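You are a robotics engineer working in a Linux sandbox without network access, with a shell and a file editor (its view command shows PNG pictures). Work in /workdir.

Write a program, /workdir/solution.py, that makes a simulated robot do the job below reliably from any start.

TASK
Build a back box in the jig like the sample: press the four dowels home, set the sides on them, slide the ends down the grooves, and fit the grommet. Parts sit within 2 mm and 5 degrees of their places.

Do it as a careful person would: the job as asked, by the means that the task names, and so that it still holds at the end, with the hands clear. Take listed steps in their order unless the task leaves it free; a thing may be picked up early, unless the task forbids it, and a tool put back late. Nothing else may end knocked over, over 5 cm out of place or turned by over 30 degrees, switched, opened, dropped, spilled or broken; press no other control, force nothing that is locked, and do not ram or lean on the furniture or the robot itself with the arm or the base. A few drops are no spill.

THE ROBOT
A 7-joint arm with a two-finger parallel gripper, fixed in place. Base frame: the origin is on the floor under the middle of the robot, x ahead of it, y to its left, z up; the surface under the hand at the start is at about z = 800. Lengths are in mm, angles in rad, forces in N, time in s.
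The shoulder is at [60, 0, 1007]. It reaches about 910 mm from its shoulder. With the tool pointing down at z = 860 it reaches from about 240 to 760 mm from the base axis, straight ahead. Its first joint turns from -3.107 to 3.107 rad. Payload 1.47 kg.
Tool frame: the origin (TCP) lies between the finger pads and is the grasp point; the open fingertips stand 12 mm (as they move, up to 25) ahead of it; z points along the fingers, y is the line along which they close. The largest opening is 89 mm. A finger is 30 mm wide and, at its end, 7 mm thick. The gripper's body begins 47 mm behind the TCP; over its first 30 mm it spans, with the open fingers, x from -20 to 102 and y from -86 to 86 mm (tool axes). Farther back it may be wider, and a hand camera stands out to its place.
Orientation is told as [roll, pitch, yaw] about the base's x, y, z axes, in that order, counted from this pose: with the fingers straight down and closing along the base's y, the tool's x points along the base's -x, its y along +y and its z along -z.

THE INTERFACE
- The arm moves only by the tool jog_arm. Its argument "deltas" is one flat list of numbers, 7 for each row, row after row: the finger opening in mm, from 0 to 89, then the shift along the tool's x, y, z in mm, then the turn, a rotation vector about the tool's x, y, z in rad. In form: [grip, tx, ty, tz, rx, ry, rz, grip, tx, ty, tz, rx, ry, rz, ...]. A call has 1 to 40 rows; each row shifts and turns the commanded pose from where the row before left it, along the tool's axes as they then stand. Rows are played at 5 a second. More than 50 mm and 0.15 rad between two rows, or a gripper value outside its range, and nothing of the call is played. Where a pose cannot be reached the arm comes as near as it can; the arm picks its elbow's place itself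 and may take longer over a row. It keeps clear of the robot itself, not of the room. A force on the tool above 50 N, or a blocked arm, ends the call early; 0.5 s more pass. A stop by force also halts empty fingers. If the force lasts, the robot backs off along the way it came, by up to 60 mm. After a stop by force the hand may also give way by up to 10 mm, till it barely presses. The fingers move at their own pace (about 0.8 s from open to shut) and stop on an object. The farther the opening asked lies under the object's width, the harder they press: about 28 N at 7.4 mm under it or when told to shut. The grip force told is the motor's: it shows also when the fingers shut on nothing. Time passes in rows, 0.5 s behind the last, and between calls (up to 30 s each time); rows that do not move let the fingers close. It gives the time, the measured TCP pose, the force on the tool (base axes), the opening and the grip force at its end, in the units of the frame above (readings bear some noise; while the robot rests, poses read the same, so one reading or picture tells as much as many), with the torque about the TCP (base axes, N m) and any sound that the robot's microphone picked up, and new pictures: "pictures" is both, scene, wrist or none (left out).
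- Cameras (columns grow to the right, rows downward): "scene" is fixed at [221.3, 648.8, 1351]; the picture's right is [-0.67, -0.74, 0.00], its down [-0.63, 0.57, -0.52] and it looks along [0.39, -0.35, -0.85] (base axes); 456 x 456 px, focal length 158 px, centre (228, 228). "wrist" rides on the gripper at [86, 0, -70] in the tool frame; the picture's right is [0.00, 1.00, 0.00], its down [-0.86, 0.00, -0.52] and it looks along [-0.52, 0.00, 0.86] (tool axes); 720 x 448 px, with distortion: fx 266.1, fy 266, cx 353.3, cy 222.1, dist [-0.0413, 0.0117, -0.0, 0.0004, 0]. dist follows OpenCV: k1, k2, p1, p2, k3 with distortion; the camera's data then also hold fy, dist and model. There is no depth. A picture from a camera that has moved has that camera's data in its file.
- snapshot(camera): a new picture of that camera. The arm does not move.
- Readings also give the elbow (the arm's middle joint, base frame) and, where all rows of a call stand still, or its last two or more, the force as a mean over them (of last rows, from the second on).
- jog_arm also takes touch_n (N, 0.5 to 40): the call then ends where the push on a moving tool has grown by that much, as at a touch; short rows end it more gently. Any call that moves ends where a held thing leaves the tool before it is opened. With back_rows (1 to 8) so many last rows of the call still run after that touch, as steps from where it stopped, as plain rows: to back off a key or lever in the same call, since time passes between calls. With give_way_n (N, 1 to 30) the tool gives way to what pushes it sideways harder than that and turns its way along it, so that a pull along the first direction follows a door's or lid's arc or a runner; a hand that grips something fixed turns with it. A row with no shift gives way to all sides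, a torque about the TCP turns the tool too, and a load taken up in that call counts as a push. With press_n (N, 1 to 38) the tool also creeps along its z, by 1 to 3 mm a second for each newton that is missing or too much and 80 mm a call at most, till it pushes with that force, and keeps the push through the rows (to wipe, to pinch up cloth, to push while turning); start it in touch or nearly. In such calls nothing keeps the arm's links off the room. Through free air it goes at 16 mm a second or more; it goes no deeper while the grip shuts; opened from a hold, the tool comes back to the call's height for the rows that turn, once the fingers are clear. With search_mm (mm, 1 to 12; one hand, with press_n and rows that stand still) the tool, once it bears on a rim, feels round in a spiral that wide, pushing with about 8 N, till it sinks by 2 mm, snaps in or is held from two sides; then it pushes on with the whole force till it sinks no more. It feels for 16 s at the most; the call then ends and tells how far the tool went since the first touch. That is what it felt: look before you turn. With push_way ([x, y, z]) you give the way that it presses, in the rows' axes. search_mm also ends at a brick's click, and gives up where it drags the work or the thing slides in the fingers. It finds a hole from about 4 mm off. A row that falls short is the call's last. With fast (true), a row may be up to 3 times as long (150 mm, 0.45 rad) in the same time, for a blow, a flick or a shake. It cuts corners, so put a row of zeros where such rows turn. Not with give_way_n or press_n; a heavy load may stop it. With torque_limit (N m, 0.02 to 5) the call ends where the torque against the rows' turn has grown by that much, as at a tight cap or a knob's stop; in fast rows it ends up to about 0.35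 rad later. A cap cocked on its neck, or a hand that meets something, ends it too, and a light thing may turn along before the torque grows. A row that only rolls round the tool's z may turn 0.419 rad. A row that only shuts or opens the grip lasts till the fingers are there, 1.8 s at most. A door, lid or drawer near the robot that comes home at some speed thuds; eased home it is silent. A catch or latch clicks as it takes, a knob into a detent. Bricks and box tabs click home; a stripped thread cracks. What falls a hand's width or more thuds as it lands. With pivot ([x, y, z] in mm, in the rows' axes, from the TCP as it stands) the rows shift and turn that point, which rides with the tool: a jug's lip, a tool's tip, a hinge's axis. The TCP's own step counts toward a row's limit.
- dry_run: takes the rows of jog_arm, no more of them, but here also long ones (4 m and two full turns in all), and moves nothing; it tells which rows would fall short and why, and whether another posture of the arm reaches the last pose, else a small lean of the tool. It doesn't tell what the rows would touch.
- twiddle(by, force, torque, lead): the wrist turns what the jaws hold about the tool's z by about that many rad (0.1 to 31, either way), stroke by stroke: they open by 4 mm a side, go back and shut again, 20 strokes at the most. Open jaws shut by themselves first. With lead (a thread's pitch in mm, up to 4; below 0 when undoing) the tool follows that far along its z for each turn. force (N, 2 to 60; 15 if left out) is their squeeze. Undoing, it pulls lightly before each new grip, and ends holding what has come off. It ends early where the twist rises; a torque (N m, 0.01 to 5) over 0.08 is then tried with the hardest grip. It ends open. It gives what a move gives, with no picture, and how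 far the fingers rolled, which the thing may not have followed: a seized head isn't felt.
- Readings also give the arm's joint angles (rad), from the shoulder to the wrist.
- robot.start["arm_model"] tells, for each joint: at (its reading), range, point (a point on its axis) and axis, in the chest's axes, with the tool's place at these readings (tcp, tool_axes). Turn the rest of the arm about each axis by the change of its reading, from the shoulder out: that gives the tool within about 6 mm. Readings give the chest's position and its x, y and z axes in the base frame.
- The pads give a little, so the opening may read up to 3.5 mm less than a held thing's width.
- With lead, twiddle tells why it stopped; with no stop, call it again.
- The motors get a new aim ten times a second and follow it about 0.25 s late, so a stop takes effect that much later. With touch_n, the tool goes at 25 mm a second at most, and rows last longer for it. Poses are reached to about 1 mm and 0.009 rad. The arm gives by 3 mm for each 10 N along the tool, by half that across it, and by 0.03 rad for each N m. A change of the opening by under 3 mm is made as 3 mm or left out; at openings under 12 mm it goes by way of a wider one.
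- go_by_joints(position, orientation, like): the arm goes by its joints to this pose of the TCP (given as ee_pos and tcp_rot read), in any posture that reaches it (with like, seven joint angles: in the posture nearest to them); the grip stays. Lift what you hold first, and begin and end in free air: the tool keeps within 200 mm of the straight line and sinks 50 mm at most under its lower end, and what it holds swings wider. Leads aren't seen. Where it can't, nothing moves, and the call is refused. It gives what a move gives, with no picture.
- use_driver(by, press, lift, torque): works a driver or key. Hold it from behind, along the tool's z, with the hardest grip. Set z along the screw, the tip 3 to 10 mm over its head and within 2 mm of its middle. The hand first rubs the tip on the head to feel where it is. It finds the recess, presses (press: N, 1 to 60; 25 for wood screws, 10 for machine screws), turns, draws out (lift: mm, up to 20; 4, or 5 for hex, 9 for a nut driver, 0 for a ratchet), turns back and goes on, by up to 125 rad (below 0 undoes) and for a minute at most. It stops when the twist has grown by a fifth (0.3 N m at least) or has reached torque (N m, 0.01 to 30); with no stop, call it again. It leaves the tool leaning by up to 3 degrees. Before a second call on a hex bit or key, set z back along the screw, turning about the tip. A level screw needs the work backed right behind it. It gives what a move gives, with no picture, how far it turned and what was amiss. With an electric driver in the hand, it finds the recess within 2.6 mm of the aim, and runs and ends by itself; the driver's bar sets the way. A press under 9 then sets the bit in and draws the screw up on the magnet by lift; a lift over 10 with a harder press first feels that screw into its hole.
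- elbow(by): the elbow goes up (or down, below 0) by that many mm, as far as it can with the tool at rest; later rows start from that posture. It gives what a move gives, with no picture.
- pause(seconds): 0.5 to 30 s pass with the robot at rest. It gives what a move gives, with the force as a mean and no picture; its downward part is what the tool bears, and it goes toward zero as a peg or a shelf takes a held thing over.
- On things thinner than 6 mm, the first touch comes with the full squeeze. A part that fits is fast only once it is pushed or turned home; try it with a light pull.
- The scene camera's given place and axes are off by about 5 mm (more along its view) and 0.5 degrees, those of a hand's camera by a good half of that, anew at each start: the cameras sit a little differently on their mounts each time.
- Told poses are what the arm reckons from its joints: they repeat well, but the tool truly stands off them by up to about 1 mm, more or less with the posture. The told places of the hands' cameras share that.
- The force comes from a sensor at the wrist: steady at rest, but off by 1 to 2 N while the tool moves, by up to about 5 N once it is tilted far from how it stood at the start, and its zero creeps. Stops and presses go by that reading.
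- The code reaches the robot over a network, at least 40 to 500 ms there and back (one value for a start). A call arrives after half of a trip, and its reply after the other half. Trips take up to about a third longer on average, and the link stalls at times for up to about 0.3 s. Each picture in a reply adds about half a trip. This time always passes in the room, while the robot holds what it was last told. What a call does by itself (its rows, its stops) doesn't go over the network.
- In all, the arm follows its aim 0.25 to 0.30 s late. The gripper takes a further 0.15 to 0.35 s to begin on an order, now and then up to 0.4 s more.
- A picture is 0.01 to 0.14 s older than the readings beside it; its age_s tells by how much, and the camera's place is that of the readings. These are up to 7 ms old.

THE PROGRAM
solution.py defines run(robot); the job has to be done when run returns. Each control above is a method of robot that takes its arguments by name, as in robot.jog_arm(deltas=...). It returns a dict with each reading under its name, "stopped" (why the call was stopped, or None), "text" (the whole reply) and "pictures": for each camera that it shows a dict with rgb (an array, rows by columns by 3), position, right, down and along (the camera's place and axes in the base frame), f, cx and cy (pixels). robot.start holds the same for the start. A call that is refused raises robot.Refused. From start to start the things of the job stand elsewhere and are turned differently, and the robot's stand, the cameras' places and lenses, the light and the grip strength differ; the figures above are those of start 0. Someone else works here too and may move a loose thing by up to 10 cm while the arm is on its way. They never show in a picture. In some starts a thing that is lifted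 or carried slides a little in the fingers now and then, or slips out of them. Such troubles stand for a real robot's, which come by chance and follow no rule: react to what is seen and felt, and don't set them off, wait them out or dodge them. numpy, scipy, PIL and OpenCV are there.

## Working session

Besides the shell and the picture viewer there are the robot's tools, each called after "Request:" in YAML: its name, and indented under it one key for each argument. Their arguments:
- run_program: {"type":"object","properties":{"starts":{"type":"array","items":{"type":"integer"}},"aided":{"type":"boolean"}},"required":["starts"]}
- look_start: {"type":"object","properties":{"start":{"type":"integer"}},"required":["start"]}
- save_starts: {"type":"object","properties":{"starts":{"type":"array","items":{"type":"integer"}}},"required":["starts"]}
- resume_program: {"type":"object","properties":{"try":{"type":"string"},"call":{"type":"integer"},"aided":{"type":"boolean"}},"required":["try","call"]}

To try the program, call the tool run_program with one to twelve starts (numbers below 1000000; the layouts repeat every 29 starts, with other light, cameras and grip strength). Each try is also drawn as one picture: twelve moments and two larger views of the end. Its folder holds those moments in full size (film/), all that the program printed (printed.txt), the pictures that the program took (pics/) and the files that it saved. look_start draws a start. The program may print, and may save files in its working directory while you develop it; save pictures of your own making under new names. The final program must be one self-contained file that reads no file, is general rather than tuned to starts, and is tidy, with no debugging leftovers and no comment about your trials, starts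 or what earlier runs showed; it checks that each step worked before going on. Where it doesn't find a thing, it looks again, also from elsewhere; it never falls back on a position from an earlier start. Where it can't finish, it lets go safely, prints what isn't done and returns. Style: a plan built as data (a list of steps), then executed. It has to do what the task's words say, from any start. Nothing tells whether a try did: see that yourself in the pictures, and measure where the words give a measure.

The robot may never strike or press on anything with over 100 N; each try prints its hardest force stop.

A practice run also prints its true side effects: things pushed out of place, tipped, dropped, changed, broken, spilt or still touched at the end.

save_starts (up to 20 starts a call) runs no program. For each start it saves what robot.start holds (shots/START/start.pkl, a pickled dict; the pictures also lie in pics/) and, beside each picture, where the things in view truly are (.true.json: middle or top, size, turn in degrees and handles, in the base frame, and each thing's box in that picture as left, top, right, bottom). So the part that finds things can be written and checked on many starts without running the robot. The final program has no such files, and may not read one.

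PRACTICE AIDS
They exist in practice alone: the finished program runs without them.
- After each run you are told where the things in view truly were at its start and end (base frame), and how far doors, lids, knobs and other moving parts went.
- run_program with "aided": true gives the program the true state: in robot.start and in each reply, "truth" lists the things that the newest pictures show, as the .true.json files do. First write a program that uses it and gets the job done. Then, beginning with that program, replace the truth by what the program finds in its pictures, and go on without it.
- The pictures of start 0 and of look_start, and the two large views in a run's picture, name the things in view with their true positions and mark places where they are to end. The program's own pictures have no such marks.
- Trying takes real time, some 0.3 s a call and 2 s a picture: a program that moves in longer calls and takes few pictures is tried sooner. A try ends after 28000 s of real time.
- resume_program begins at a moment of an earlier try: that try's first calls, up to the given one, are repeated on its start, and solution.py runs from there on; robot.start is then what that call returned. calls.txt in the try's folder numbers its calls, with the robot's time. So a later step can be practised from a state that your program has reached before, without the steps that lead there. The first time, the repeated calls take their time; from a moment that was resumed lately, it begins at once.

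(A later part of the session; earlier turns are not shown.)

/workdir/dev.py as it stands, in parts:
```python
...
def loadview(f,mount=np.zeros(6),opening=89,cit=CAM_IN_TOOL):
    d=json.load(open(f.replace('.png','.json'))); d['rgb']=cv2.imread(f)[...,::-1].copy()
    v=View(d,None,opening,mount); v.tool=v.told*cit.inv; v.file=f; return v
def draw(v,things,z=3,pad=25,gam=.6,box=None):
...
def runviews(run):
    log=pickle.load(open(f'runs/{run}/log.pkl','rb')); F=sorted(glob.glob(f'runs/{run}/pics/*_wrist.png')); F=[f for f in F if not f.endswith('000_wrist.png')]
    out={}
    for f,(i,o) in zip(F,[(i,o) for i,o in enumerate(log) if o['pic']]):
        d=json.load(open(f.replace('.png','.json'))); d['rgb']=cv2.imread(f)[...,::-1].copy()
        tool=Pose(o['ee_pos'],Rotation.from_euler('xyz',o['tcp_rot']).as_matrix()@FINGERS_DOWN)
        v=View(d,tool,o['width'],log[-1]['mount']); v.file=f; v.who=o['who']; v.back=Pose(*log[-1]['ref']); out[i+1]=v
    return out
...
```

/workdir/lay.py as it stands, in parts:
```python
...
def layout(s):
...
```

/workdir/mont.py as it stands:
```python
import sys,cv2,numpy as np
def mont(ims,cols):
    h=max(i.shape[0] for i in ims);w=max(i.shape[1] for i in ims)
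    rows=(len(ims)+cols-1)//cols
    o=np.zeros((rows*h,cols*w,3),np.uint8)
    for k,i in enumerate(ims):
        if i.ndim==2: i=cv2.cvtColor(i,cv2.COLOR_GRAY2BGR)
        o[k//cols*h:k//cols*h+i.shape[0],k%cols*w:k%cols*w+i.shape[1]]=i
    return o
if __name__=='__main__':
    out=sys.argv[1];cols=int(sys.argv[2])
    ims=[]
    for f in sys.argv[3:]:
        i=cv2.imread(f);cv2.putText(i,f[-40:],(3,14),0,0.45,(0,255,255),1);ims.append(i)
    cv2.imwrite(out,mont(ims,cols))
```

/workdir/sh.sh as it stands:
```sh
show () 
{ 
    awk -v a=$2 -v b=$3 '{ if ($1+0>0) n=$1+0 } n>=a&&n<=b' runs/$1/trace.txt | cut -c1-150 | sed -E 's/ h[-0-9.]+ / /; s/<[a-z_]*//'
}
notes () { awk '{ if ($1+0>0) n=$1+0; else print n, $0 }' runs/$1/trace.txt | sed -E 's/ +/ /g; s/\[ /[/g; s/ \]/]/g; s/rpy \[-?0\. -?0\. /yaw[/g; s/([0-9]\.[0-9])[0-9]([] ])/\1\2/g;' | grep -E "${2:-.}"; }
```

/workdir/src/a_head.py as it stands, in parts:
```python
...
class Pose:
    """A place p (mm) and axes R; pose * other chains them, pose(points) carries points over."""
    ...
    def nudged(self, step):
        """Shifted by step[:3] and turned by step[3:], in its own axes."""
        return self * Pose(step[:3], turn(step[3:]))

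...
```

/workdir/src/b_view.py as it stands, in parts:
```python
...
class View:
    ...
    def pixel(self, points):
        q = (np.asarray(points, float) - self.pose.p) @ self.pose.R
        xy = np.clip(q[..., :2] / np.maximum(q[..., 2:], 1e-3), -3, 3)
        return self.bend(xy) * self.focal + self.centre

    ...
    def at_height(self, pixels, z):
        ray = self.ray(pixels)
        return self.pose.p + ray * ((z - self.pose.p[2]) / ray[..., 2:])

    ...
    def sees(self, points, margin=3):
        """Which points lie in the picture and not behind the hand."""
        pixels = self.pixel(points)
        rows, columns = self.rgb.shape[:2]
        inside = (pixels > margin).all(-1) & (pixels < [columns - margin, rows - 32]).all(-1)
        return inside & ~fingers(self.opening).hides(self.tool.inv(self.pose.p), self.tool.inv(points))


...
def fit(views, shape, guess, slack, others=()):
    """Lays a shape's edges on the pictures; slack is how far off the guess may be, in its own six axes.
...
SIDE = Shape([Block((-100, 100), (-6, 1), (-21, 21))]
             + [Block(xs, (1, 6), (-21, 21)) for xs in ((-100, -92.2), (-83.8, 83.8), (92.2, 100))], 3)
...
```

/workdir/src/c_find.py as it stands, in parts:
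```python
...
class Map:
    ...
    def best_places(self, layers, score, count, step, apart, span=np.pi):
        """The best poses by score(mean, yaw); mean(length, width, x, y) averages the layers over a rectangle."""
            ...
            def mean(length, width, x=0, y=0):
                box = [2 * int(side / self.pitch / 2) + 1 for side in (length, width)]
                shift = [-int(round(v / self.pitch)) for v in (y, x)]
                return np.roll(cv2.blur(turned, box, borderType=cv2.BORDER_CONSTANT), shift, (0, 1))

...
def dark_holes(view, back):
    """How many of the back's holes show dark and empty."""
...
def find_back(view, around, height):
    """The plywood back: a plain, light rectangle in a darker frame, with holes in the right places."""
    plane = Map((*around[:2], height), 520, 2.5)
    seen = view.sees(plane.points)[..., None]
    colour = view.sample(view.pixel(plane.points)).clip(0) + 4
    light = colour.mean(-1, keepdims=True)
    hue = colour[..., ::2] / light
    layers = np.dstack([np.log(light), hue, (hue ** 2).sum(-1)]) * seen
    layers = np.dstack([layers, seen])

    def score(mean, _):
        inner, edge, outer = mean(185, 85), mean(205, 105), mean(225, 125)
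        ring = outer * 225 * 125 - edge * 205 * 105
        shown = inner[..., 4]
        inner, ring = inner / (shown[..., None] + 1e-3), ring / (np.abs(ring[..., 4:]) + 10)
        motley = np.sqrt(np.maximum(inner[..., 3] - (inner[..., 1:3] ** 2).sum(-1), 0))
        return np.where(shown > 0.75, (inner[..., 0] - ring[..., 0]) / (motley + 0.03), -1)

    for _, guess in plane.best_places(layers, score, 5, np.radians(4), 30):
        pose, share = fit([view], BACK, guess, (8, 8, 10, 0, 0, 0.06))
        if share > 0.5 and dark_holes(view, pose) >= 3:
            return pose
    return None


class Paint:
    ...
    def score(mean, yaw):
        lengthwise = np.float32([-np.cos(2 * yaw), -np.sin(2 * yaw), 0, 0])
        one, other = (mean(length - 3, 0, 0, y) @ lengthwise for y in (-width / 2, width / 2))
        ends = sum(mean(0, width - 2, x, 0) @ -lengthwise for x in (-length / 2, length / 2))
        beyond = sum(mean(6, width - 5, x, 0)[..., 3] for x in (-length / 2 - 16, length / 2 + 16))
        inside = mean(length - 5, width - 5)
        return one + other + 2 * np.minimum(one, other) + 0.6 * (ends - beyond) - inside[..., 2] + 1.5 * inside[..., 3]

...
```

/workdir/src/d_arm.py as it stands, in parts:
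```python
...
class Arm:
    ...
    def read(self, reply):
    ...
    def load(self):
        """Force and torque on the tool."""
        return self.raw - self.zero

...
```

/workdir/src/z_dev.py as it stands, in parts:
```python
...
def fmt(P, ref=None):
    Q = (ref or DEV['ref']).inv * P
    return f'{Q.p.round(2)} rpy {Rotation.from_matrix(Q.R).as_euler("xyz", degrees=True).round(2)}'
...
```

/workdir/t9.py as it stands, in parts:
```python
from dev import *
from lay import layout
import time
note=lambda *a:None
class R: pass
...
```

View /workdir/v/a.png

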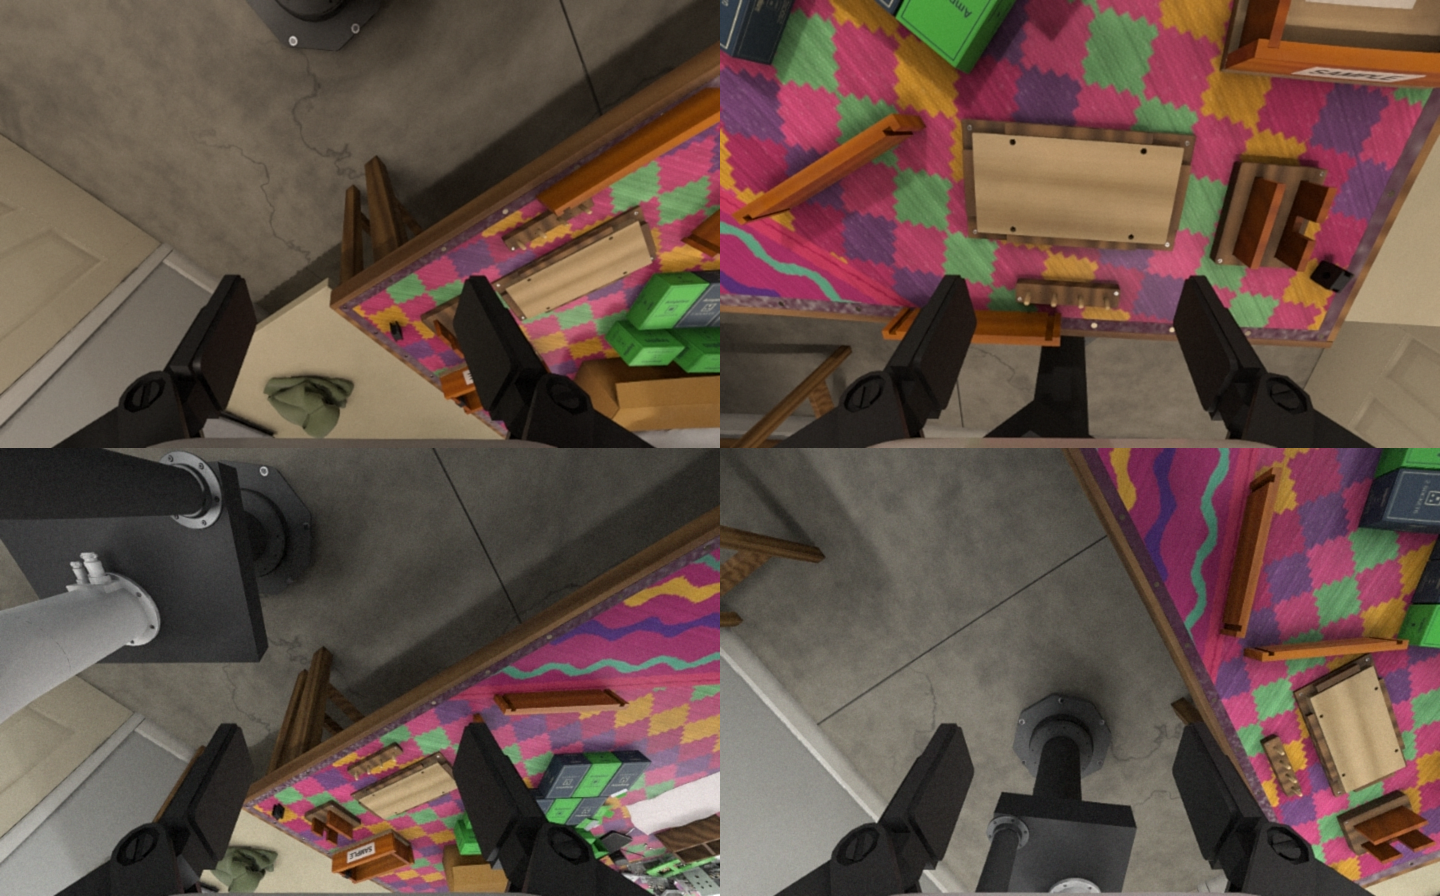

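```bash
cd /workdir && cat > t10.py <<'E'
from dev import *
import time
src=open('src/c_find.py').read().replace('''        if share > 0.5 and dark''','''        print('   ',round(_,1),fmt(guess),'->',fmt(pose),round(share,2),dark_holes(view,pose))
        if share > 0.5 and dark''')
exec(src)
for run,calls in (('014_start3',(1,2,3)),('014_start7',(1,2,4))):
    V=runviews(run)
    print(run, [ (t['name'],t['centre'],t['yaw']) for t in json.load(open(f'shots/{int(run.split("start")[1])%29}/pics/000_scene.true.json'))['things'] if 'back' in t['name']] if 0 else '')
    for c in calls:
        v=V[c]; t=time.time(); p=v.at_height(np.array([360.,200]),816)
        print(c,p); b=find_back(v,p,816); print('=>',b and fmt(b),time.time()-t)
E
python3 t10.py; rm -f trace.txt
```

```text
014_start3 
1 [558.37 476.97 816.  ]
    10.6 [271.12 367.1  816.  ] rpy [ 0.  0. 20.] -> [278.49 372.61 813.77] rpy [ 0.    0.   21.11] 0.46 0
    9.9 [273.23 374.   816.  ] rpy [  0.   0. 168.] -> [279.39 383.26 806.38] rpy [  0.     0.   169.91] 0.3 0
    9.8 [268.47 381.01 816.  ] rpy [  0.   0. 148.] -> [272.34 395.76 819.56] rpy [  0.     0.   147.33] 0.28 0
    9.5 [431.55 212.91 816.  ] rpy [  0.   0. 128.] -> [445.44 211.09 816.76] rpy [  0.     0.   137.13] 0.41 0
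    8.4 [415.05 238.09 816.  ] rpy [  0.   0. 128.] -> [418.65 250.04 807.17] rpy [  0.     0.   130.51] 0.32 0
=> None 1.127901315689087
2 [599.8  230.36 816.  ]
    9.3 [301.56 260.14 816.  ] rpy [  0.   0. 116.] -> [294.94 265.21 812.86] rpy [  0.     0.   115.71] 0.4 0
    9.2 [335.88 -13.22 816.  ] rpy [  0.   0. 104.] -> [343.4  -15.74 809.64] rpy [  0.     0.   106.43] 0.25 0
    9.1 [339.   260.29 816.  ] rpy [ 0.  0. 84.] -> [344.13 265.66 818.38] rpy [ 0.    0.   87.17] 0.37 0
    8.5 [351.37 251.39 816.  ] rpy [ 0.  0. 64.] -> [349.31 255.66 811.55] rpy [ 0.    0.   61.96] 0.27 1
    8.3 [295.29 253.34 816.  ] rpy [  0.   0. 136.] -> [284.74 244.24 820.98] rpy [  0.     0.   133.75] 0.43 0
=> None 1.131892204284668
3 [376.24 496.74 816.  ]
    13.2 [103.32 349.84 816.  ] rpy [0. 0. 4.] -> [ 94.64 350.08 814.49] rpy [ 0.    0.   -0.12] 0.38 0
    11.1 [133.42 349.44 816.  ] rpy [0. 0. 4.] -> [137.16 349.72 813.98] rpy [ 0.    0.   -0.02] 0.42 1
    10.6 [ 73.57 345.26 816.  ] rpy [0. 0. 4.] -> [ 79.94 353.91 820.15] rpy [0.   0.   0.11] 0.34 0
    10.4 [132.65 355.45 816.  ] rpy [ 0.  0. 24.] -> [131.14 355.88 820.1 ] rpy [ 0.    0.   28.17] 0.33 0
    10.1 [167.55 388.42 816.  ] rpy [ 0.  0. 72.] -> [161.19 385.3  802.68] rpy [ 0.   0.  73.1] 0.38 0
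=> None 1.1980221271514893
014_start7 
1 [ -7.96 586.23 816.  ]
    9.1 [117.04 373.73 816.  ] rpy [0. 0. 0.] -> [123.05 376.12 805.3 ] rpy [0.   0.   7.93] 0.54 0
    8.4 [115.98 391.9  816.  ] rpy [ 0.  0. 20.] -> [121.35 389.22 820.17] rpy [ 0.    0.   12.69] 0.39 0
    8.4 [-154.5  230.2  816. ] rpy [ 0.  0. 68.] -> [-156.05  232.78  803.18] rpy [ 0.    0.   70.83] 0.43 0
    8.1 [448.05 514.21 816.  ] rpy [  0.   0. 128.] -> [451.66 512.12 820.67] rpy [  0.     0.   128.48] 0.85 4
=> [451.66 512.12 820.67] rpy [  0.     0.   128.48] 1.0259160995483398
2 [451.72 500.42 816.  ]
    12.4 [196.52 375.61 816.  ] rpy [ 0.  0. 20.] -> [201.08 382.2  816.53] rpy [ 0.    0.   18.98] 0.46 1
    11.3 [194.22 385.42 816.  ] rpy [0. 0. 0.] -> [199.91 399.04 834.84] rpy [0.   0.   0.61] 0.44 0
    9.4 [204.72 374.75 816.  ] rpy [ 0.  0. 40.] -> [215.42 380.37 834.35] rpy [ 0.    0.   39.13] 0.47 0
    9.2 [364.56 226.62 816.  ] rpy [  0.   0. 136.] -> [368.48 217.57 824.76] rpy [  0.     0.   137.66] 0.4 0
    8.2 [190.47 374.69 816.  ] rpy [  0.   0. 160.] -> [190.02 370.97 829.76] rpy [  0.     0.   159.13] 0.48 0
=> None 1.017179012298584
4 [335.18 521.73 816.  ]
    10.6 [ 80.77 361.09 816.  ] rpy [0. 0. 4.] -> [ 84.32 364.17 818.89] rpy [0.   0.   0.51] 0.5 0
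    9.3 [110.52 365.68 816.  ] rpy [0. 0. 4.] -> [108.41 369.27 825.69] rpy [0.   0.   0.56] 0.49 0
    8.5 [105.56 367.5  816.  ] rpy [ 0.  0. 24.] -> [105.77 370.59 804.05] rpy [ 0.  0. 23.] 0.4 0
    8.1 [453.39 512.56 816.  ] rpy [  0.   0. 128.] -> [452.95 510.39 822.24] rpy [  0.     0.   128.71] 0.76 4
=> [452.95 510.39 822.24] rpy [  0.     0.   128.71] 0.9792845249176025
```

```bash
cd /workdir && python3 - <<'E'
import pickle,glob
log=pickle.load(open('runs/014_start3/log.pkl','rb'))
print([k for k in log[6]])
for r in ('014_start1','014_start20'):
    log=pickle.load(open(f'runs/{r}/log.pkl','rb'))
    print(r,[(i+1,l) for i,o in enumerate(log) for l in o['text'].split('\n') if 'reach' in l])
    print(set(k for o in log for k in o))
E
. ./sh.sh; show 014_start1 170 240
```

```text
['stopped', 'text', 'time_s', 'ee_pos', 'tcp_rot', 'contact_force', 'torque', 'width', 'gripper_force', 'joint angles', 'elbow', 'out of reach, approached as far as the arm can', "joints allow a turn about the tool's z of", 'chest position', 'chest axes', 'aim', 'load', 'who', 'mount', 'pic', 'ref', 'opening', 'truth', 'job']
014_start1 []
{'stopped in row 4', 'chest position', 'who', 'ee_pos', 'mount', 'ref', 'width', 'pic', 'load', 'stops so far', 'job', 'stopped in row 22', 'gripper_force', 'text', 'torque', 'chest axes', 'aim', 'stopped in row 5', 'stopped in row 14', 'stopped in row 9', 'contact_force', 'tcp_rot', 'joint angles', 'stopped in row 7', 'heard', 'stopped in row 3', 'time_s', 'stopped in row 2', 'opening', 'mean force', 'stopped in row 8', 'stopped', 'truth', 'stopped in row 10', "joints allow a turn about the tool's z of", 'elbow'}
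014_start20 []
{'stopped in row 25', 'stopped in row 4', 'chest position', 'who', 'ee_pos', 'mount', 'ref', 'width', 'pic', 'load', 'job', 'gripper_force', 'text', 'torque', 'chest axes', 'aim', 'stopped in row 5', 'stopped in row 9', 'contact_force', 'tcp_rot', 'joint angles', 'stopped in row 7', 'heard', 'time_s', 'stopped in row 17', 'opening', 'mean force', 'stopped in row 8', 'stopped', 'truth', 'stopped in row 10', "joints allow a turn about the tool's z of", 'elbow', 'stopped in row 11', 'stopped in row 23', 'stopped in row 6'}
170 rise [62.1 -43.4 50.4] a[-0.1 -0.6 0.0] z[-0.2 -0.0] F[-0.2 0.1 0.9] T[-0.01 -0.02 0.01] w 0.0 STOP 10: F changed by as much as w
    proud 7.37
171 bear [61.2 -44.9 49.5] a[0.5 -0.9 -2.8] z[0.0 -0.2] F[0.0 0.4 4.2] T[-0.05 0.02 0.00] w 0.0   
172 bear [63.2 -44.0 48.8] a[-0.7 -2.1 -5.8] z[-0.0 0.1] F[0.5 0.0 8.0] T[-0.03 0.00 0.00] w 0.0   
173 bear [61.5 -43.9 48.2] a[0.1 -3.5 -8.9] z[0.1 -0.2] F[0.7 -0.0 11.2] T[0.01 -0.00 0.00] w 0.0   
174 bear [61.4 -44.3 47.7] a[1.0 -4.4 -12.1] z[0.1 0.1] F[-0.3 0.2 15.9] T[0.00 0.03 0.00] w 0.0   
175 bear [62.6 -43.9 46.2] a[0.2 -5.7 -14.2] z[-0.3 -0.0] F[-0.1 0.1 18.7] T[0.00 0.03 0.00] w 0.0   
176 bear [61.7 -43.5 45.5] a[0.5 -7.4 -17.2] z[-0.1 -0.1] F[0.2 0.2 23.2] T[0.02 0.03 0.00] w 0.0   
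177 bear [62.7 -45.2 41.0] a[-0.1 -7.5 -16.3] z[0.2 -0.4] F[0.1 -0.4 23.2] T[0.02 -0.01 0.00] w 0.0  snap 
178 bear [61.9 -44.6 41.9] a[0.1 -0.9 -0.2] z[0.0 0.1] F[0.3 0.0 1.2] T[-0.01 -0.01 0.00] w 0.0   
179 rise [61.6 -44.9 52.1] a[0.4 -0.6 0.3] z[0.0 0.0] F[-0.1 -0.0 -0.1] T[0.01 -0.02 0.00] w 0.0   
180 settle [62.2 -43.7 52.1] a[0.2 -1.0 0.3] z[0.0 0.0] F[-0.1 0.0 -0.1] T[0.02 -0.02 0.00] w 0.0   
181 rise [62.1 -43.9 42.1] a[0.3 -0.7 0.0] z[0.0 0.0] F[0.2 0.1 0.8] T[0.02 0.03 0.00] w 0.0 STOP 9: F changed by as much as was aske
    proud -0.93
182 rise [62.4 -44.4 46.1] a[0.0 -0.2 0.0] z[0.0 0.0] F[0.1 0.0 0.0] T[-0.00 0.04 0.00] w 0.0   
    STEP fit_part far side
    grip [0. 0. 1.] rpy [180.   0.   0.] 0.11
183 travel [-154.0 -24.0 70.7] a[0.2 -0.9 0.3] z[-0.2 -0.1] F[0.2 -0.0 0.1] T[0.01 0.02 0.00] w 22.0   PIC
    match far side [-153.76  -25.12    5.  ] rpy [ 0.    0.   75.08] 0.95 1.0 [1.   0.25]
    grip [0. 0. 1.] rpy [180.   0.   0.] 0.11
184 settle [-154.0 -24.6 58.9] a[0.3 -0.5 0.1] z[-0.0 -0.2] F[0.2 0.1 0.0] T[0.01 0.05 0.00] w 22.0   
185 rise [-153.7 -24.7 30.8] a[-0.1 -0.4 0.2] z[-0.0 -0.2] F[-0.1 -0.1 0.0] T[-0.03 -0.02 0.00] w 22.0   
186 pick [-153.7 -24.7 30.8] a[-0.1 -0.4 0.2] z[-0.0 -0.2] F[-0.1 0.0 0.1] T[-0.04 -0.05 0.00] w 22.0   PIC
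    match far side [-153.82  -25.04    5.  ] rpy [ 0.    0.   75.08] 0.96 1.0 [0.92 0.23]
187 grip [-153.8 -24.8 30.8] a[-0.0 -0.4 0.2] z[-0.0 -0.1] F[-0.1 0.0 0.1] T[-0.01 -0.03 0.00] w 12.0   PIC
188 rise [-154.0 -24.4 42.8] a[0.2 -0.7 0.2] z[-0.2 -0.1] F[-0.0 -0.1 -0.7] T[-0.01 0.00 -0.01] w 12.0   
189 travel [-0.1 44.0 75.9] a[-0.2 -0.0 -0.1] z[0.1 -0.0] F[0.1 -0.1 -0.5] T[-0.00 -0.01 -0.01] w 12.0   PIC
    in hand [ 0.   -0.28  0.  ] rpy [ 0.    0.   -0.18] 0.84 slid [0.06 0.   0.9 ] rpy [-0.   0.1  0. ] 0.92
    seat [-0.41 -0.75  0.  ] rpy [0. 0. 0.] 0.68
190 settle [-0.3 43.6 68.0] a[-0.4 -0.6 -0.2] z[0.1 0.1] F[-0.2 0.2 -0.0] T[-0.04 -0.02 0.01] w 12.0   
191 settle [-1.0 42.1 67.8] a[-0.0 0.1 0.0] z[0.1 0.1] F[-0.1 -0.1 0.2] T[-0.01 0.00 0.01] w 12.0   
192 settle [-0.5 43.6 67.5] a[-0.2 -0.6 0.3] z[0.1 0.1] F[-0.0 -0.2 0.3] T[0.03 0.01 0.01] w 12.0   
193 rise [-0.5 43.2 62.5] a[-0.3 -0.2 0.0] z[0.1 0.1] F[-0.2 -0.1 -0.1] T[-0.01 0.00 0.01] w 12.0 STOP 5: F changed by as much as was
194 bear [-0.5 42.9 60.6] a[-0.1 -0.7 -0.7] z[0.2 -0.1] F[-0.2 2.1 0.8] T[0.09 0.07 -0.03] w 12.0   
195 slide_in [-0.5 42.8 60.6] a[-0.2 -0.6 -0.7] z[0.2 -0.1] F[-0.4 2.5 1.0] T[0.07 0.06 -0.01] w 12.0   
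196 rise [-0.4 43.2 54.6] a[-0.3 -1.0 0.0] z[0.2 -0.3] F[0.1 0.7 1.0] T[0.05 0.12 -0.04] w 12.0 STOP 4: F changed by as much as was a
    height 7.8 offset [ 0.39 -0.01  7.8 ]
197 grip [-0.2 42.2 55.1] a[-0.5 0.0 -0.5] z[0.2 -0.3] F[-0.1 0.5 0.5] T[-0.04 0.03 0.01] w 22.0   
198 rise [-0.5 42.3 85.3] a[-0.2 -0.1 -0.7] z[0.2 -0.3] F[0.1 -0.2 0.6] T[0.02 0.03 0.00] w 22.0   PIC
    released [-0.06  1.29  1.07] rpy [-0.67 -0.22 -0.  ] 0.94
199 grip [-0.5 42.3 85.1] a[-0.2 -0.1 -0.5] z[0.2 -0.3] F[0.1 -0.2 0.5] T[0.01 0.05 0.00] w 0.0   
200 travel [-0.1 44.0 85.2] a[0.1 -0.0 -0.6] z[-0.0 0.1] F[0.3 0.0 0.6] T[-0.01 0.07 0.00] w 0.0   
201 rise [0.0 44.8 67.3] a[-0.1 -0.8 0.0] z[-0.0 0.1] F[-0.3 0.0 0.4] T[-0.03 -0.05 0.01] w 0.0 STOP 14: F changed by as much as was 
    proud 0.27
202 bear [-0.1 43.7 67.4] a[0.0 -1.7 -4.3] z[0.2 0.1] F[-0.4 1.5 5.1] T[0.08 -0.00 0.01] w 0.0   
203 bear [0.1 44.3 67.2] a[-0.1 -2.9 -7.9] z[0.0 0.0] F[-0.2 0.9 9.3] T[0.02 -0.05 -0.04] w 0.0   
204 bear [0.1 44.3 67.2] a[-0.1 -4.5 -11.9] z[-0.1 -0.0] F[-0.0 2.0 13.6] T[0.04 -0.06 0.03] w 0.0   
205 bear [-0.0 44.1 67.1] a[0.2 -4.8 -15.5] z[0.3 0.3] F[-0.3 1.8 17.6] T[-0.00 -0.04 0.10] w 0.0   
206 bear [0.0 44.5 67.1] a[0.2 -5.5 -17.9] z[-0.0 -0.1] F[-0.1 -0.7 21.1] T[-0.04 -0.06 0.04] w 0.0   
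207 bear [-0.4 43.9 67.2] a[-0.3 -0.5 -0.4] z[0.2 -0.1] F[0.8 -0.1 2.1] T[-0.00 -0.08 0.00] w 0.0   
208 bear [0.5 44.0 68.1] a[-0.4 0.1 0.4] z[-0.0 0.3] F[-0.3 -0.2 -0.1] T[0.02 -0.05 0.01] w 0.0   
209 rise [0.1 44.7 72.5] a[0.1 -0.6 0.0] z[-0.0 0.4] F[-0.2 -0.3 -0.0] T[0.02 -0.04 0.00] w 0.0   
    STEP fit_part near side
    grip [0. 0. 1.] rpy [180.   0.   0.] 0.13
210 travel [-274.3 -74.6 70.3] a[-0.1 0.3 0.7] z[0.1 0.1] F[-0.3 0.2 -0.1] T[-0.03 -0.05 0.01] w 22.0   PIC
    match near side [-274.37  -74.24    5.  ] rpy [ 0.    0.   70.01] 0.94 1.0 [0.92 0.  ]
    grip [0. 0. 1.] rpy [180.   0.   0.] 0.13
211 settle [-274.4 -74.5 58.1] a[-0.0 0.2 0.9] z[0.1 0.1] F[-0.2 0.2 0.0] T[-0.04 -0.05 0.01] w 22.0   
212 rise [-274.4 -74.3 30.1] a[0.0 0.0 0.9] z[0.1 0.1] F[-0.1 -0.4 0.2] T[0.06 0.01 -0.01] w 22.0   
213 pick [-274.4 -74.3 30.1] a[-0.0 0.1 0.9] z[0.1 0.1] F[-0.0 -0.2 0.1] T[0.04 0.00 -0.01] w 22.0   PIC
    match near side [-274.49  -74.2     5.  ] rpy [ 0.  0. 70.] 0.89 1.0 [0.81 0.33]
214 grip [-274.4 -74.3 30.1] a[-0.0 0.1 0.9] z[0.1 0.1] F[-0.0 -0.3 0.2] T[0.06 -0.00 0.00] w 12.0   PIC
215 rise [-274.2 -74.5 42.2] a[-0.1 0.3 0.8] z[0.1 0.1] F[-0.0 -0.4 -0.8] T[0.05 0.02 0.00] w 12.0   
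216 travel [0.3 -44.1 75.7] a[-0.3 0.1 -0.6] z[0.2 -0.0] F[0.4 -0.0 0.1] T[0.02 -0.01 0.00] w 12.0   PIC
    in hand [0. 1. 0.] rpy [ 0.    0.   -0.24] 0.38 slid [-3.92  0.   -0.77] rpy [ 0.   -1.02 -0.  ] 0.51
    seat [-0.02 -0.6   0.  ] rpy [0. 0. 0.] 0.96
217 settle [3.0 -43.1 75.6] a[1.3 -2.5 -7.8] z[-0.6 0.4] F[-2.1 -1.6 10.8] T[-0.11 -0.24 -0.06] w 12.0   
218 settle [4.9 -45.4 74.2] a[0.3 -3.0 -6.4] z[-0.5 0.6] F[-1.1 0.9 7.4] T[0.05 -0.28 -0.03] w 12.0   
219 settle [5.0 -45.8 74.1] a[-0.7 -3.3 -6.3] z[-0.6 0.8] F[-0.0 1.9 7.0] T[0.11 -0.22 -0.02] w 12.0   
220 rise [5.0 -45.9 74.1] a[-0.7 -3.2 -0.0] z[-0.5 0.8] F[-0.4 -0.1 0.3] T[-0.02 -0.00 0.00] w 12.0 STOP 2: F changed by as much as was 
221 bear [5.3 -45.5 74.4] a[-1.2 -4.3 -2.4] z[-0.7 0.1] F[-0.2 0.6 2.8] T[0.05 -0.23 0.04] w 12.0   
222 slide_in [5.2 -45.6 74.4] a[-1.1 -4.2 -2.4] z[-0.7 0.1] F[-0.0 0.5 2.8] T[0.04 -0.23 0.02] w 12.0   
223 slide_in [5.3 -45.2 74.4] a[-1.2 -3.8 -2.4] z[-0.8 -0.1] F[-0.7 -0.6 3.1] T[-0.01 -0.23 -0.03] w 12.0   
224 slide_in [5.4 -45.4 74.5] a[-0.6 -3.9 -2.5] z[-0.8 -0.0] F[-1.1 -0.1 2.9] T[0.02 -0.19 0.01] w 12.0   
225 slide_in [5.4 -45.4 74.4] a[-0.6 -4.8 -2.4] z[-0.8 -0.0] F[-1.0 -0.1 2.8] T[0.03 -0.20 0.01] w 12.0   
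226 slide_in [5.4 -45.7 74.4] a[-1.3 -4.8 -2.4] z[-0.8 0.1] F[-0.2 0.8 2.4] T[0.06 -0.20 0.02] w 12.0   
227 slide_in [5.0 -46.0 74.6] a[-1.6 -4.2 -2.6] z[-0.8 0.2] F[0.4 1.2 2.4] T[0.09 -0.19 0.00] w 12.0   
228 slide_in [4.8 -45.7 74.5] a[-1.4 -3.6 -2.5] z[-0.8 -0.0] F[0.2 -0.0 2.8] T[0.01 -0.20 -0.02] w 12.0   
229 slide_in [4.8 -45.5 74.5] a[-0.7 -3.2 -2.5] z[-0.8 -0.1] F[-0.7 -0.8 3.1] T[-0.02 -0.21 -0.04] w 12.0   
230 slide_in [5.3 -45.5 74.6] a[-0.2 -3.4 -2.6] z[-0.9 -0.0] F[-1.7 -0.5 3.2] T[-0.01 -0.18 -0.01] w 12.0   
231 slide_in [5.4 -45.4 74.5] a[0.3 -4.0 -2.5] z[-0.9 -0.0] F[-1.5 -0.3 3.0] T[-0.01 -0.18 -0.01] w 12.0   
232 slide_in [6.5 -46.2 73.9] a[-0.8 -3.9 -1.9] z[-1.3 0.1] F[-0.6 1.3 2.5] T[0.07 0.08 -0.02] w 12.0   
233 slide_in [6.4 -46.3 73.8] a[-1.3 -4.3 -1.8] z[-1.3 0.2] F[-0.0 1.5 2.9] T[0.10 0.09 -0.03] w 12.0   
234 slide_in [6.0 -46.5 73.9] a[-1.8 -4.3 -1.9] z[-1.2 0.3] F[0.7 1.9 2.8] T[0.14 0.06 -0.03] w 12.0   
235 slide_in [5.4 -46.3 73.7] a[-2.2 -4.3 -1.7] z[-1.1 0.2] F[1.0 1.3 2.9] T[0.09 -0.02 -0.04] w 12.0   
236 slide_in [5.0 -46.1 72.9] a[-2.4 -4.0 -0.9] z[-0.8 0.1] F[1.3 1.5 2.4] T[0.12 -0.18 -0.01] w 12.0   
237 slide_in [4.2 -45.6 72.6] a[-1.6 -3.8 -0.6] z[-0.7 -0.1] F[1.5 0.4 1.9] T[0.03 -0.21 -0.03] w 12.0   
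238 slide_in [4.1 -45.4 71.8] a[-0.9 -3.5 0.2] z[-1.0 -0.1] F[1.1 0.4 0.1] T[0.06 -0.06 -0.03] w 12.0   
239 rise [4.0 -44.8 62.2] a[-0.8 -4.1 0.0] z[-1.0 -0.1] F[-0.5 0.9 -1.7] T[0.05 -0.06 -0.08] w 12.0 STOP 7: F changed by as much as was 
240 bear [3.7 -45.0 61.3] a[-0.6 -4.7 -2.4] z[-0.8 -0.0] F[0.1 2.4 0.2] T[0.19 -0.03 0.01] w 12.0   
```

```bash
cd /workdir && cat > t11.py <<'E'
from dev import *
run='014_start1'; V=runviews(run); log=pickle.load(open(f'runs/{run}/log.pkl','rb'))
v=V[216]; held=Pose(*log[214]['job']['held'])
g=v.tool*held
P,s=fit([v],SIDE,g,(12,1,20,0,.15,0.005)); print(fmt(P,g),s)
P2,s=fit([v],SIDE,g.nudged([0,0,-11,0,0,0]),(6,1,6,0,.1,0.005)); print(fmt(P2,g),s)
cv2.imwrite('v/a.png',mont([draw(V[214],[(SIDE,V[214].tool*held)],z=2,box=(0,120,720,448)),draw(v,[(SIDE,P2)],z=2,box=(0,120,720,448))],1))
print(log[215]['truth'] and [ (t['name'],t['centre'],t.get('yaw')) for t in (log[215]['truth']['things'] if isinstance(log[215]['truth'],dict) else log[215]['truth']) if 'side' in t['name']], g.p)
E
python3 t11.py
```

```text
[ -3.87   0.06 -11.19] rpy [-0.   -0.23 -0.22] 0.7719298245614035
[ -4.11   0.05 -11.84] rpy [-0.    0.21 -0.21] 0.8584070796460177
[('grooved side', [407.0, 516.0, 837.0], 142.0), ('grooved side', [350.0, 450.0, 855.0], -39.0)] [353.01 447.02 865.73]
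```

View /workdir/v/a.png

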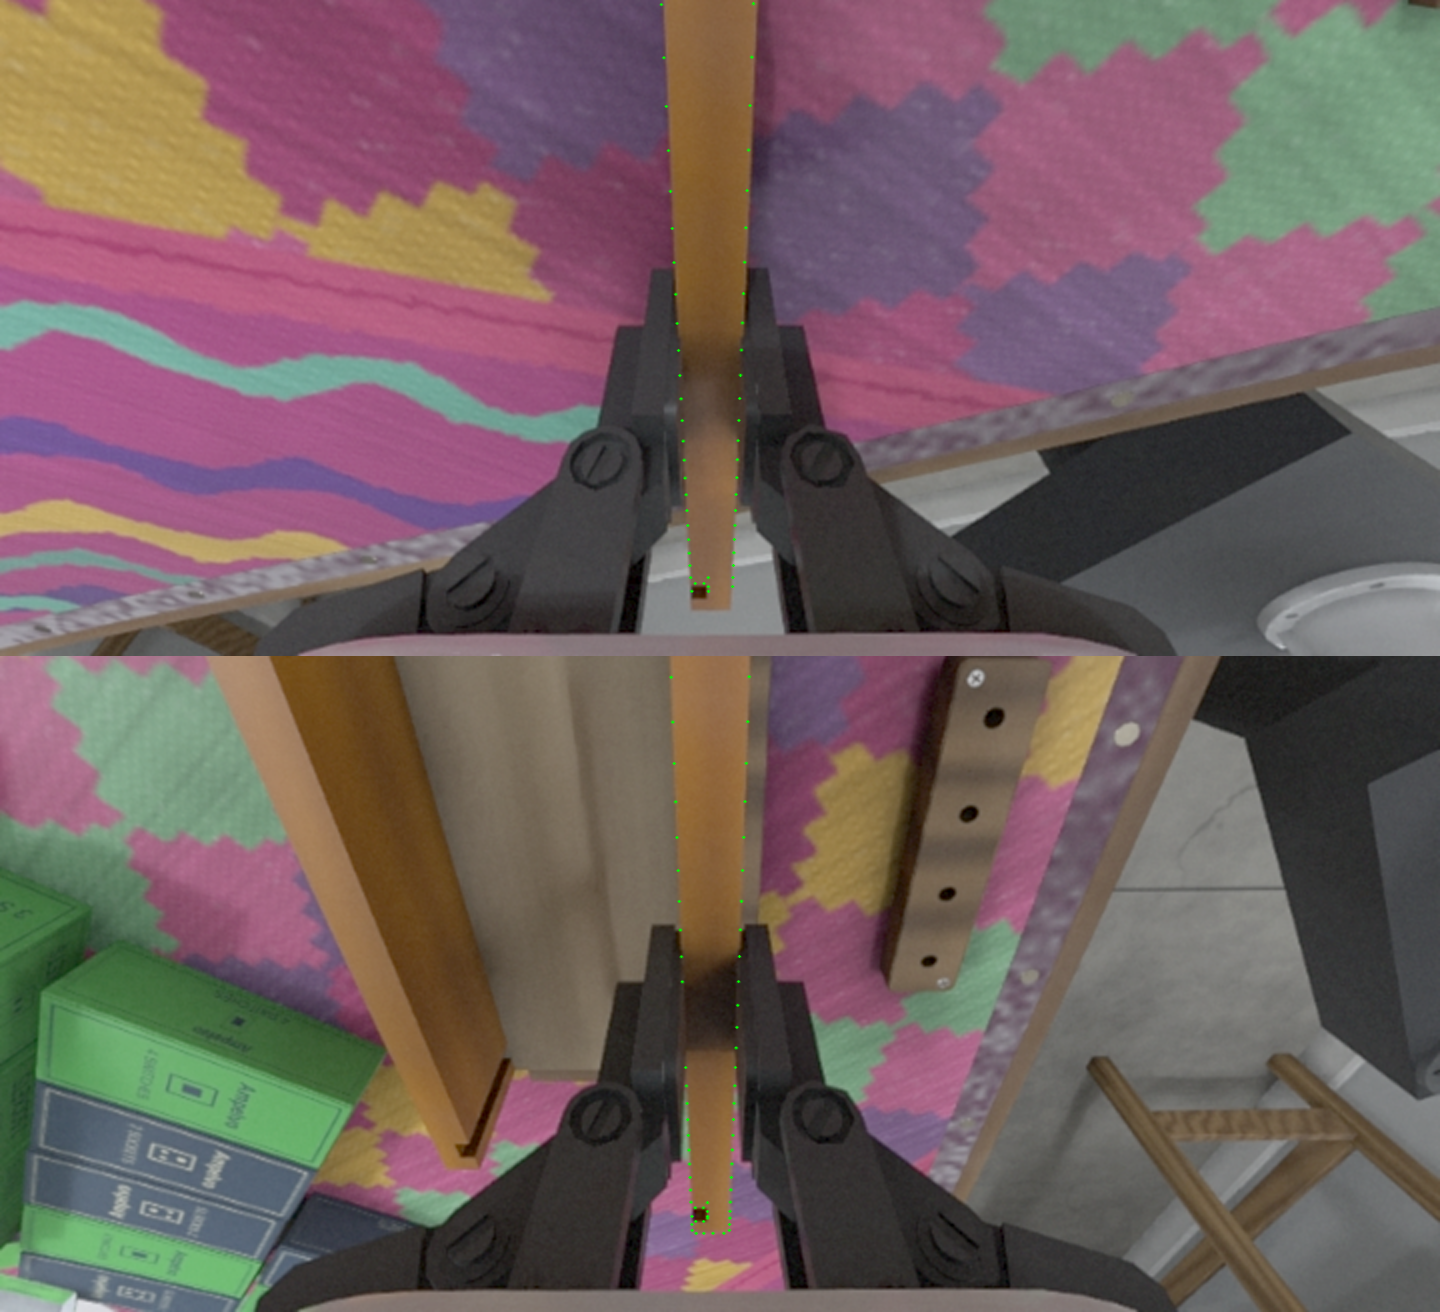

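```bash
cd /workdir && python3 - <<'E'
import re
s=open('src/c_find.py').read()
old=s[s.index('    def score(mean, _):\n        inner, edge'):s.index('    for _, guess in plane.best_places(layers, score, 5')]
new='''    def score(mean, _):
        inner = mean(185, 85)
        rims = np.array([mean(*strip) for s in (-1, 1) for strip in ((180, 8, 0, 58 * s), (8, 80, 108 * s, 0))])
        shown, inner = inner[..., 4], inner / (inner[..., 4:] + 1e-3)
        steps = np.where(rims[..., 4] > 0.2, inner[..., 0] - rims[..., 0] / (rims[..., 4] + 1e-3), 0.2)
        motley = np.sqrt(np.maximum(inner[..., 3] - (inner[..., 1:3] ** 2).sum(-1), 0))
        return np.where(shown > 0.75, (steps.clip(max=0.4).mean(0) + steps.min(0)) / (motley + 0.05), -1)

'''
s=s.replace(old,new).replace('plane.best_places(layers, score, 5, np.radians(4), 30)','plane.best_places(layers, score, 6, np.radians(4), 30)')
open('src/c_find.py','w').write(s)
E
cat > t10.py <<'E'
from dev import *
import time
src=open('src/c_find.py').read().replace('''        if share > 0.5 and dark''','''        R.append((round(_,1),round(share,2),int(dark_holes(view,pose))))
        if share > 0.5 and dark''')
exec(src)
def tb(n):
    T=json.load(open(f'shots/{n%29}/pics/000_scene.true.json')); T=T['things'] if isinstance(T,dict) else T
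    return [np.array(t['centre']) for t in T if 'back' in t['name'] and 'box' not in t['name']][0]
def test(tag,v,n,p):
    global R; R=[]
    b=find_back(v,p,816); t=tb(n); t[2]=816
    print(tag,'seen' if v.sees(t[None])[0] else '----',v.pixel(t).round(),None if b is None else (b.p-t).round(),R[:1],len(R),R[-1] if b else '')
for run,calls in (('014_start3',(1,2,3,4,5,16)),('014_start7',(1,2,3,4))):
    V=runviews(run)
    for c in calls: test(f'{run}:{c}',V[c],int(run.split('start')[1]),V[c].at_height(np.array([360.,200]),816))
for n in range(29):
    v=loadview(f'shots/{n}/pics/000_wrist.png'); test(n,v,n,v.tool.p)
E
python3 t10.py
```

```text
Traceback (most recent call last):
  File "/workdir/t10.py", line 15, in <module>
    for c in calls: test(f'{run}:{c}',V[c],int(run.split('start')[1]),V[c].at_height(np.array([360.,200]),816))
                    ~~~~^^^^^^^^^^^^^^^^^^^^^^^^^^^^^^^^^^^^^^^^^^^^^^^^^^^^^^^^^^^^^^^^^^^^^^^^^^^^^^^^^^^^^^^
  File "/workdir/t10.py", line 11, in test
    b=find_back(v,p,816); t=tb(n); t[2]=816
                            ~~^^^
  File "/workdir/t10.py", line 8, in tb
    return [np.array(t['centre']) for t in T if 'back' in t['name'] and 'box' not in t['name']][0]
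           ~~~~~~~~~~~~~~~~~~~~~~~~~~~~~~~~~~~~~~~~~~~~~~~~~~~~~~~~~~~~~~~~~~~~~~~~~~~~~~~~~~~~^^^
IndexError: list index out of range
```

```bash
cd /workdir && cat lay.py; python3 -c "
import json;T=json.load(open('shots/3/pics/000_scene.true.json'));T=T['things'] if isinstance(T,dict) else T;print([t['name'] for t in T]);print(T[0])"
```

```text
import json,pickle,numpy as np
from vis0 import Rz
def layout(s):
    T={}
    for c in ('scene','wrist'):
        for t in json.load(open(f'shots/{s}/pics/000_{c}.true.json'))['things']:
            T[(t['name'],tuple(t['centre']))]=t
    T=list(T.values()); g=lambda n:[t for t in T if t['name']==n]
    if g('plywood back'): c=np.array(g('plywood back')[0]['centre']);a=np.radians(g('plywood back')[0]['yaw'])
    else:
        a=np.radians(g('wooden dowel')[0]['yaw']); c=np.mean([t['centre'] for t in g('wooden dowel')],0)+Rz(a)@[0,125,-6]
    return c,a,g
if __name__=='__main__':
  from base import rot_of
  for s in range(29):
    d=pickle.load(open(f'shots/{s}/start.pkl','rb')); c,a,g=layout(s); sh=np.array(d['arm_model']['point'][0])+d['chest position']
    r=lambda p:int(np.hypot(*(np.array(p)-sh)[:2]))
    az=lambda p:np.degrees(np.arctan2(p[1]-sh[1],p[0]-sh[0]))
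    w=d['pictures']['wrist']; R=np.array(d['arm_model']['tool_axes']).T
    print(s,sh.round(),'back',c[:2].round(),'az-localy',round(az(c)-np.degrees(a)-90),'holes',[r(c+Rz(a)@[x,44,0]) for x in(-62,0,62)],'ends',r(g('notched end')[0]['centre']),'sides',[(r(t['centre']),round((t['yaw']-az(t['centre'])+90)%180-90)) for t in g('grooved side')],'grom',[(r(t['centre']),round((t['yaw']-az(t['centre'])+90)%180-90)) for t in g('cable grommet')],(R.T@(w['position']-d['ee_pos'])).round(1),w['cx'],w['cy'],w['dist'][0])
['grooved side', 'grooved side', 'plain end', 'notched end', 'cable grommet', 'wooden dowel', 'wooden dowel', 'wooden dowel', 'wooden dowel']
{'name': 'grooved side', 'centre': [365.0, 461.0, 821.0], 'size': [200.0, 12.0, 42.0], 'yaw': -47.0, 'tilt': 0, 'foot_top_z': [800.0, 842.0], 'box': [228, 247, 250, 302]}
```

```bash
cd /workdir && python3 - <<'E'
s=open('t10.py').read()
a=s.index('def tb'); b=s.index('def test')
s=s[:a]+"from lay import layout\ndef tb(n): return layout(n%29)[0].astype(float)\n"+s[b:]
open('t10.py','w').write(s)
E
python3 t10.py
```

```text
014_start3:1 seen [352. 189.] [ 1. -3.  4.] [(8.8, 0.76, 4)] 1 (8.8, 0.76, 4)
014_start3:2 seen [179. 151.] [-0. -4.  2.] [(8.4, 0.76, 4)] 1 (8.4, 0.76, 4)
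014_start3:3 seen [477. 134.] [ 1. -4.  4.] [(8.5, 0.72, 4)] 1 (8.5, 0.72, 4)
014_start3:4 seen [ 10. 310.] None [(5.8, 0.43, 0)] 6 
014_start3:5 seen [681. 277.] None [(5.2, 0.32, 0)] 6 
014_start3:16 ---- [-30. 209.] None [(8.1, 0.34, 0)] 6 
014_start7:1 seen [635. 287.] [-1.  5.  5.] [(8.1, 0.84, 4)] 1 (8.1, 0.84, 4)
014_start7:2 seen [357. 194.] [-1.  2.  4.] [(9.1, 0.66, 4)] 1 (9.1, 0.66, 4)
014_start7:3 ---- [681. 445.] None [(5.6, 0.39, 0)] 6 
014_start7:4 seen [439. 172.] [-0.  3.  6.] [(9.3, 0.75, 4)] 1 (9.3, 0.75, 4)
0 seen [487. 178.] [ 0.  1. -0.] [(7.6, 0.83, 4)] 1 (7.6, 0.83, 4)
1 seen [479. 115.] [-0. -0.  2.] [(9.2, 0.84, 4)] 1 (9.2, 0.84, 4)
2 seen [547.  92.] [ 0. -4. -4.] [(9.0, 0.74, 4)] 1 (9.0, 0.74, 4)
3 seen [575. 273.] [ 0. -2.  6.] [(5.1, 0.9, 4)] 1 (5.1, 0.9, 4)
4 seen [357. 286.] [-2. -1.  4.] [(7.8, 0.92, 4)] 1 (7.8, 0.92, 4)
5 seen [691. 172.] None [(5.0, 0.19, 0)] 6 
6 seen [585. 178.] [-3.  1.  1.] [(7.7, 0.87, 4)] 1 (7.7, 0.87, 4)
7 seen [406. 345.] None [(7.2, 0.87, 0)] 6 
8 seen [493. 189.] [-0. -2.  3.] [(8.0, 0.88, 4)] 1 (8.0, 0.88, 4)
9 seen [424. 169.] [ 0.  0. -1.] [(7.9, 0.77, 4)] 1 (7.9, 0.77, 4)
10 seen [501. 106.] [-1. -1. -2.] [(8.4, 0.86, 4)] 1 (8.4, 0.86, 4)
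11 seen [635. 208.] [4. 1. 5.] [(6.8, 0.92, 4)] 1 (6.8, 0.92, 4)
12 seen [703. 156.] None [(4.9, 0.22, 0)] 6 
13 seen [424. 269.] [-0. -0. -3.] [(7.1, 0.88, 4)] 1 (7.1, 0.88, 4)
14 seen [610. 165.] [-0. -0. -2.] [(7.0, 0.83, 4)] 1 (7.0, 0.83, 4)
15 seen [456. 172.] [-3.  1.  7.] [(8.5, 0.79, 4)] 1 (8.5, 0.79, 4)
16 seen [576. 261.] [ 1. -3. -3.] [(5.2, 0.9, 4)] 1 (5.2, 0.9, 4)
17 seen [418. 339.] [ 1. -0. -7.] [(5.6, 0.93, 3)] 1 (5.6, 0.93, 3)
18 seen [349. 289.] [1. 1. 5.] [(7.1, 0.98, 4)] 1 (7.1, 0.98, 4)
19 seen [411. 311.] [-1.  0. -3.] [(6.2, 0.93, 3)] 1 (6.2, 0.93, 3)
20 seen [344. 261.] [-5. -1.  5.] [(8.2, 0.94, 4)] 1 (8.2, 0.94, 4)
21 seen [414. 344.] None [(6.1, 0.9, 0)] 6 
22 seen [564. 211.] [-1. -3. -3.] [(6.6, 0.88, 4)] 1 (6.6, 0.88, 4)
23 seen [428. 271.] [-0. -0.  3.] [(6.5, 0.89, 3)] 1 (6.5, 0.89, 3)
24 seen [325. 271.] [-4.  1. -4.] [(8.3, 0.89, 4)] 1 (8.3, 0.89, 4)
25 seen [544. 137.] [ 1.  4. -1.] [(9.1, 0.86, 4)] 1 (9.1, 0.86, 4)
26 seen [487. 190.] [-1. -0.  1.] [(7.7, 0.91, 4)] 1 (7.7, 0.91, 4)
27 seen [643. 251.] [-2. -1.  3.] [(5.2, 0.38, 0)] 5 (4.3, 0.89, 4)
28 seen [427. 278.] [-1. -4.  5.] [(6.1, 0.9, 3)] 1 (6.1, 0.9, 3)
```

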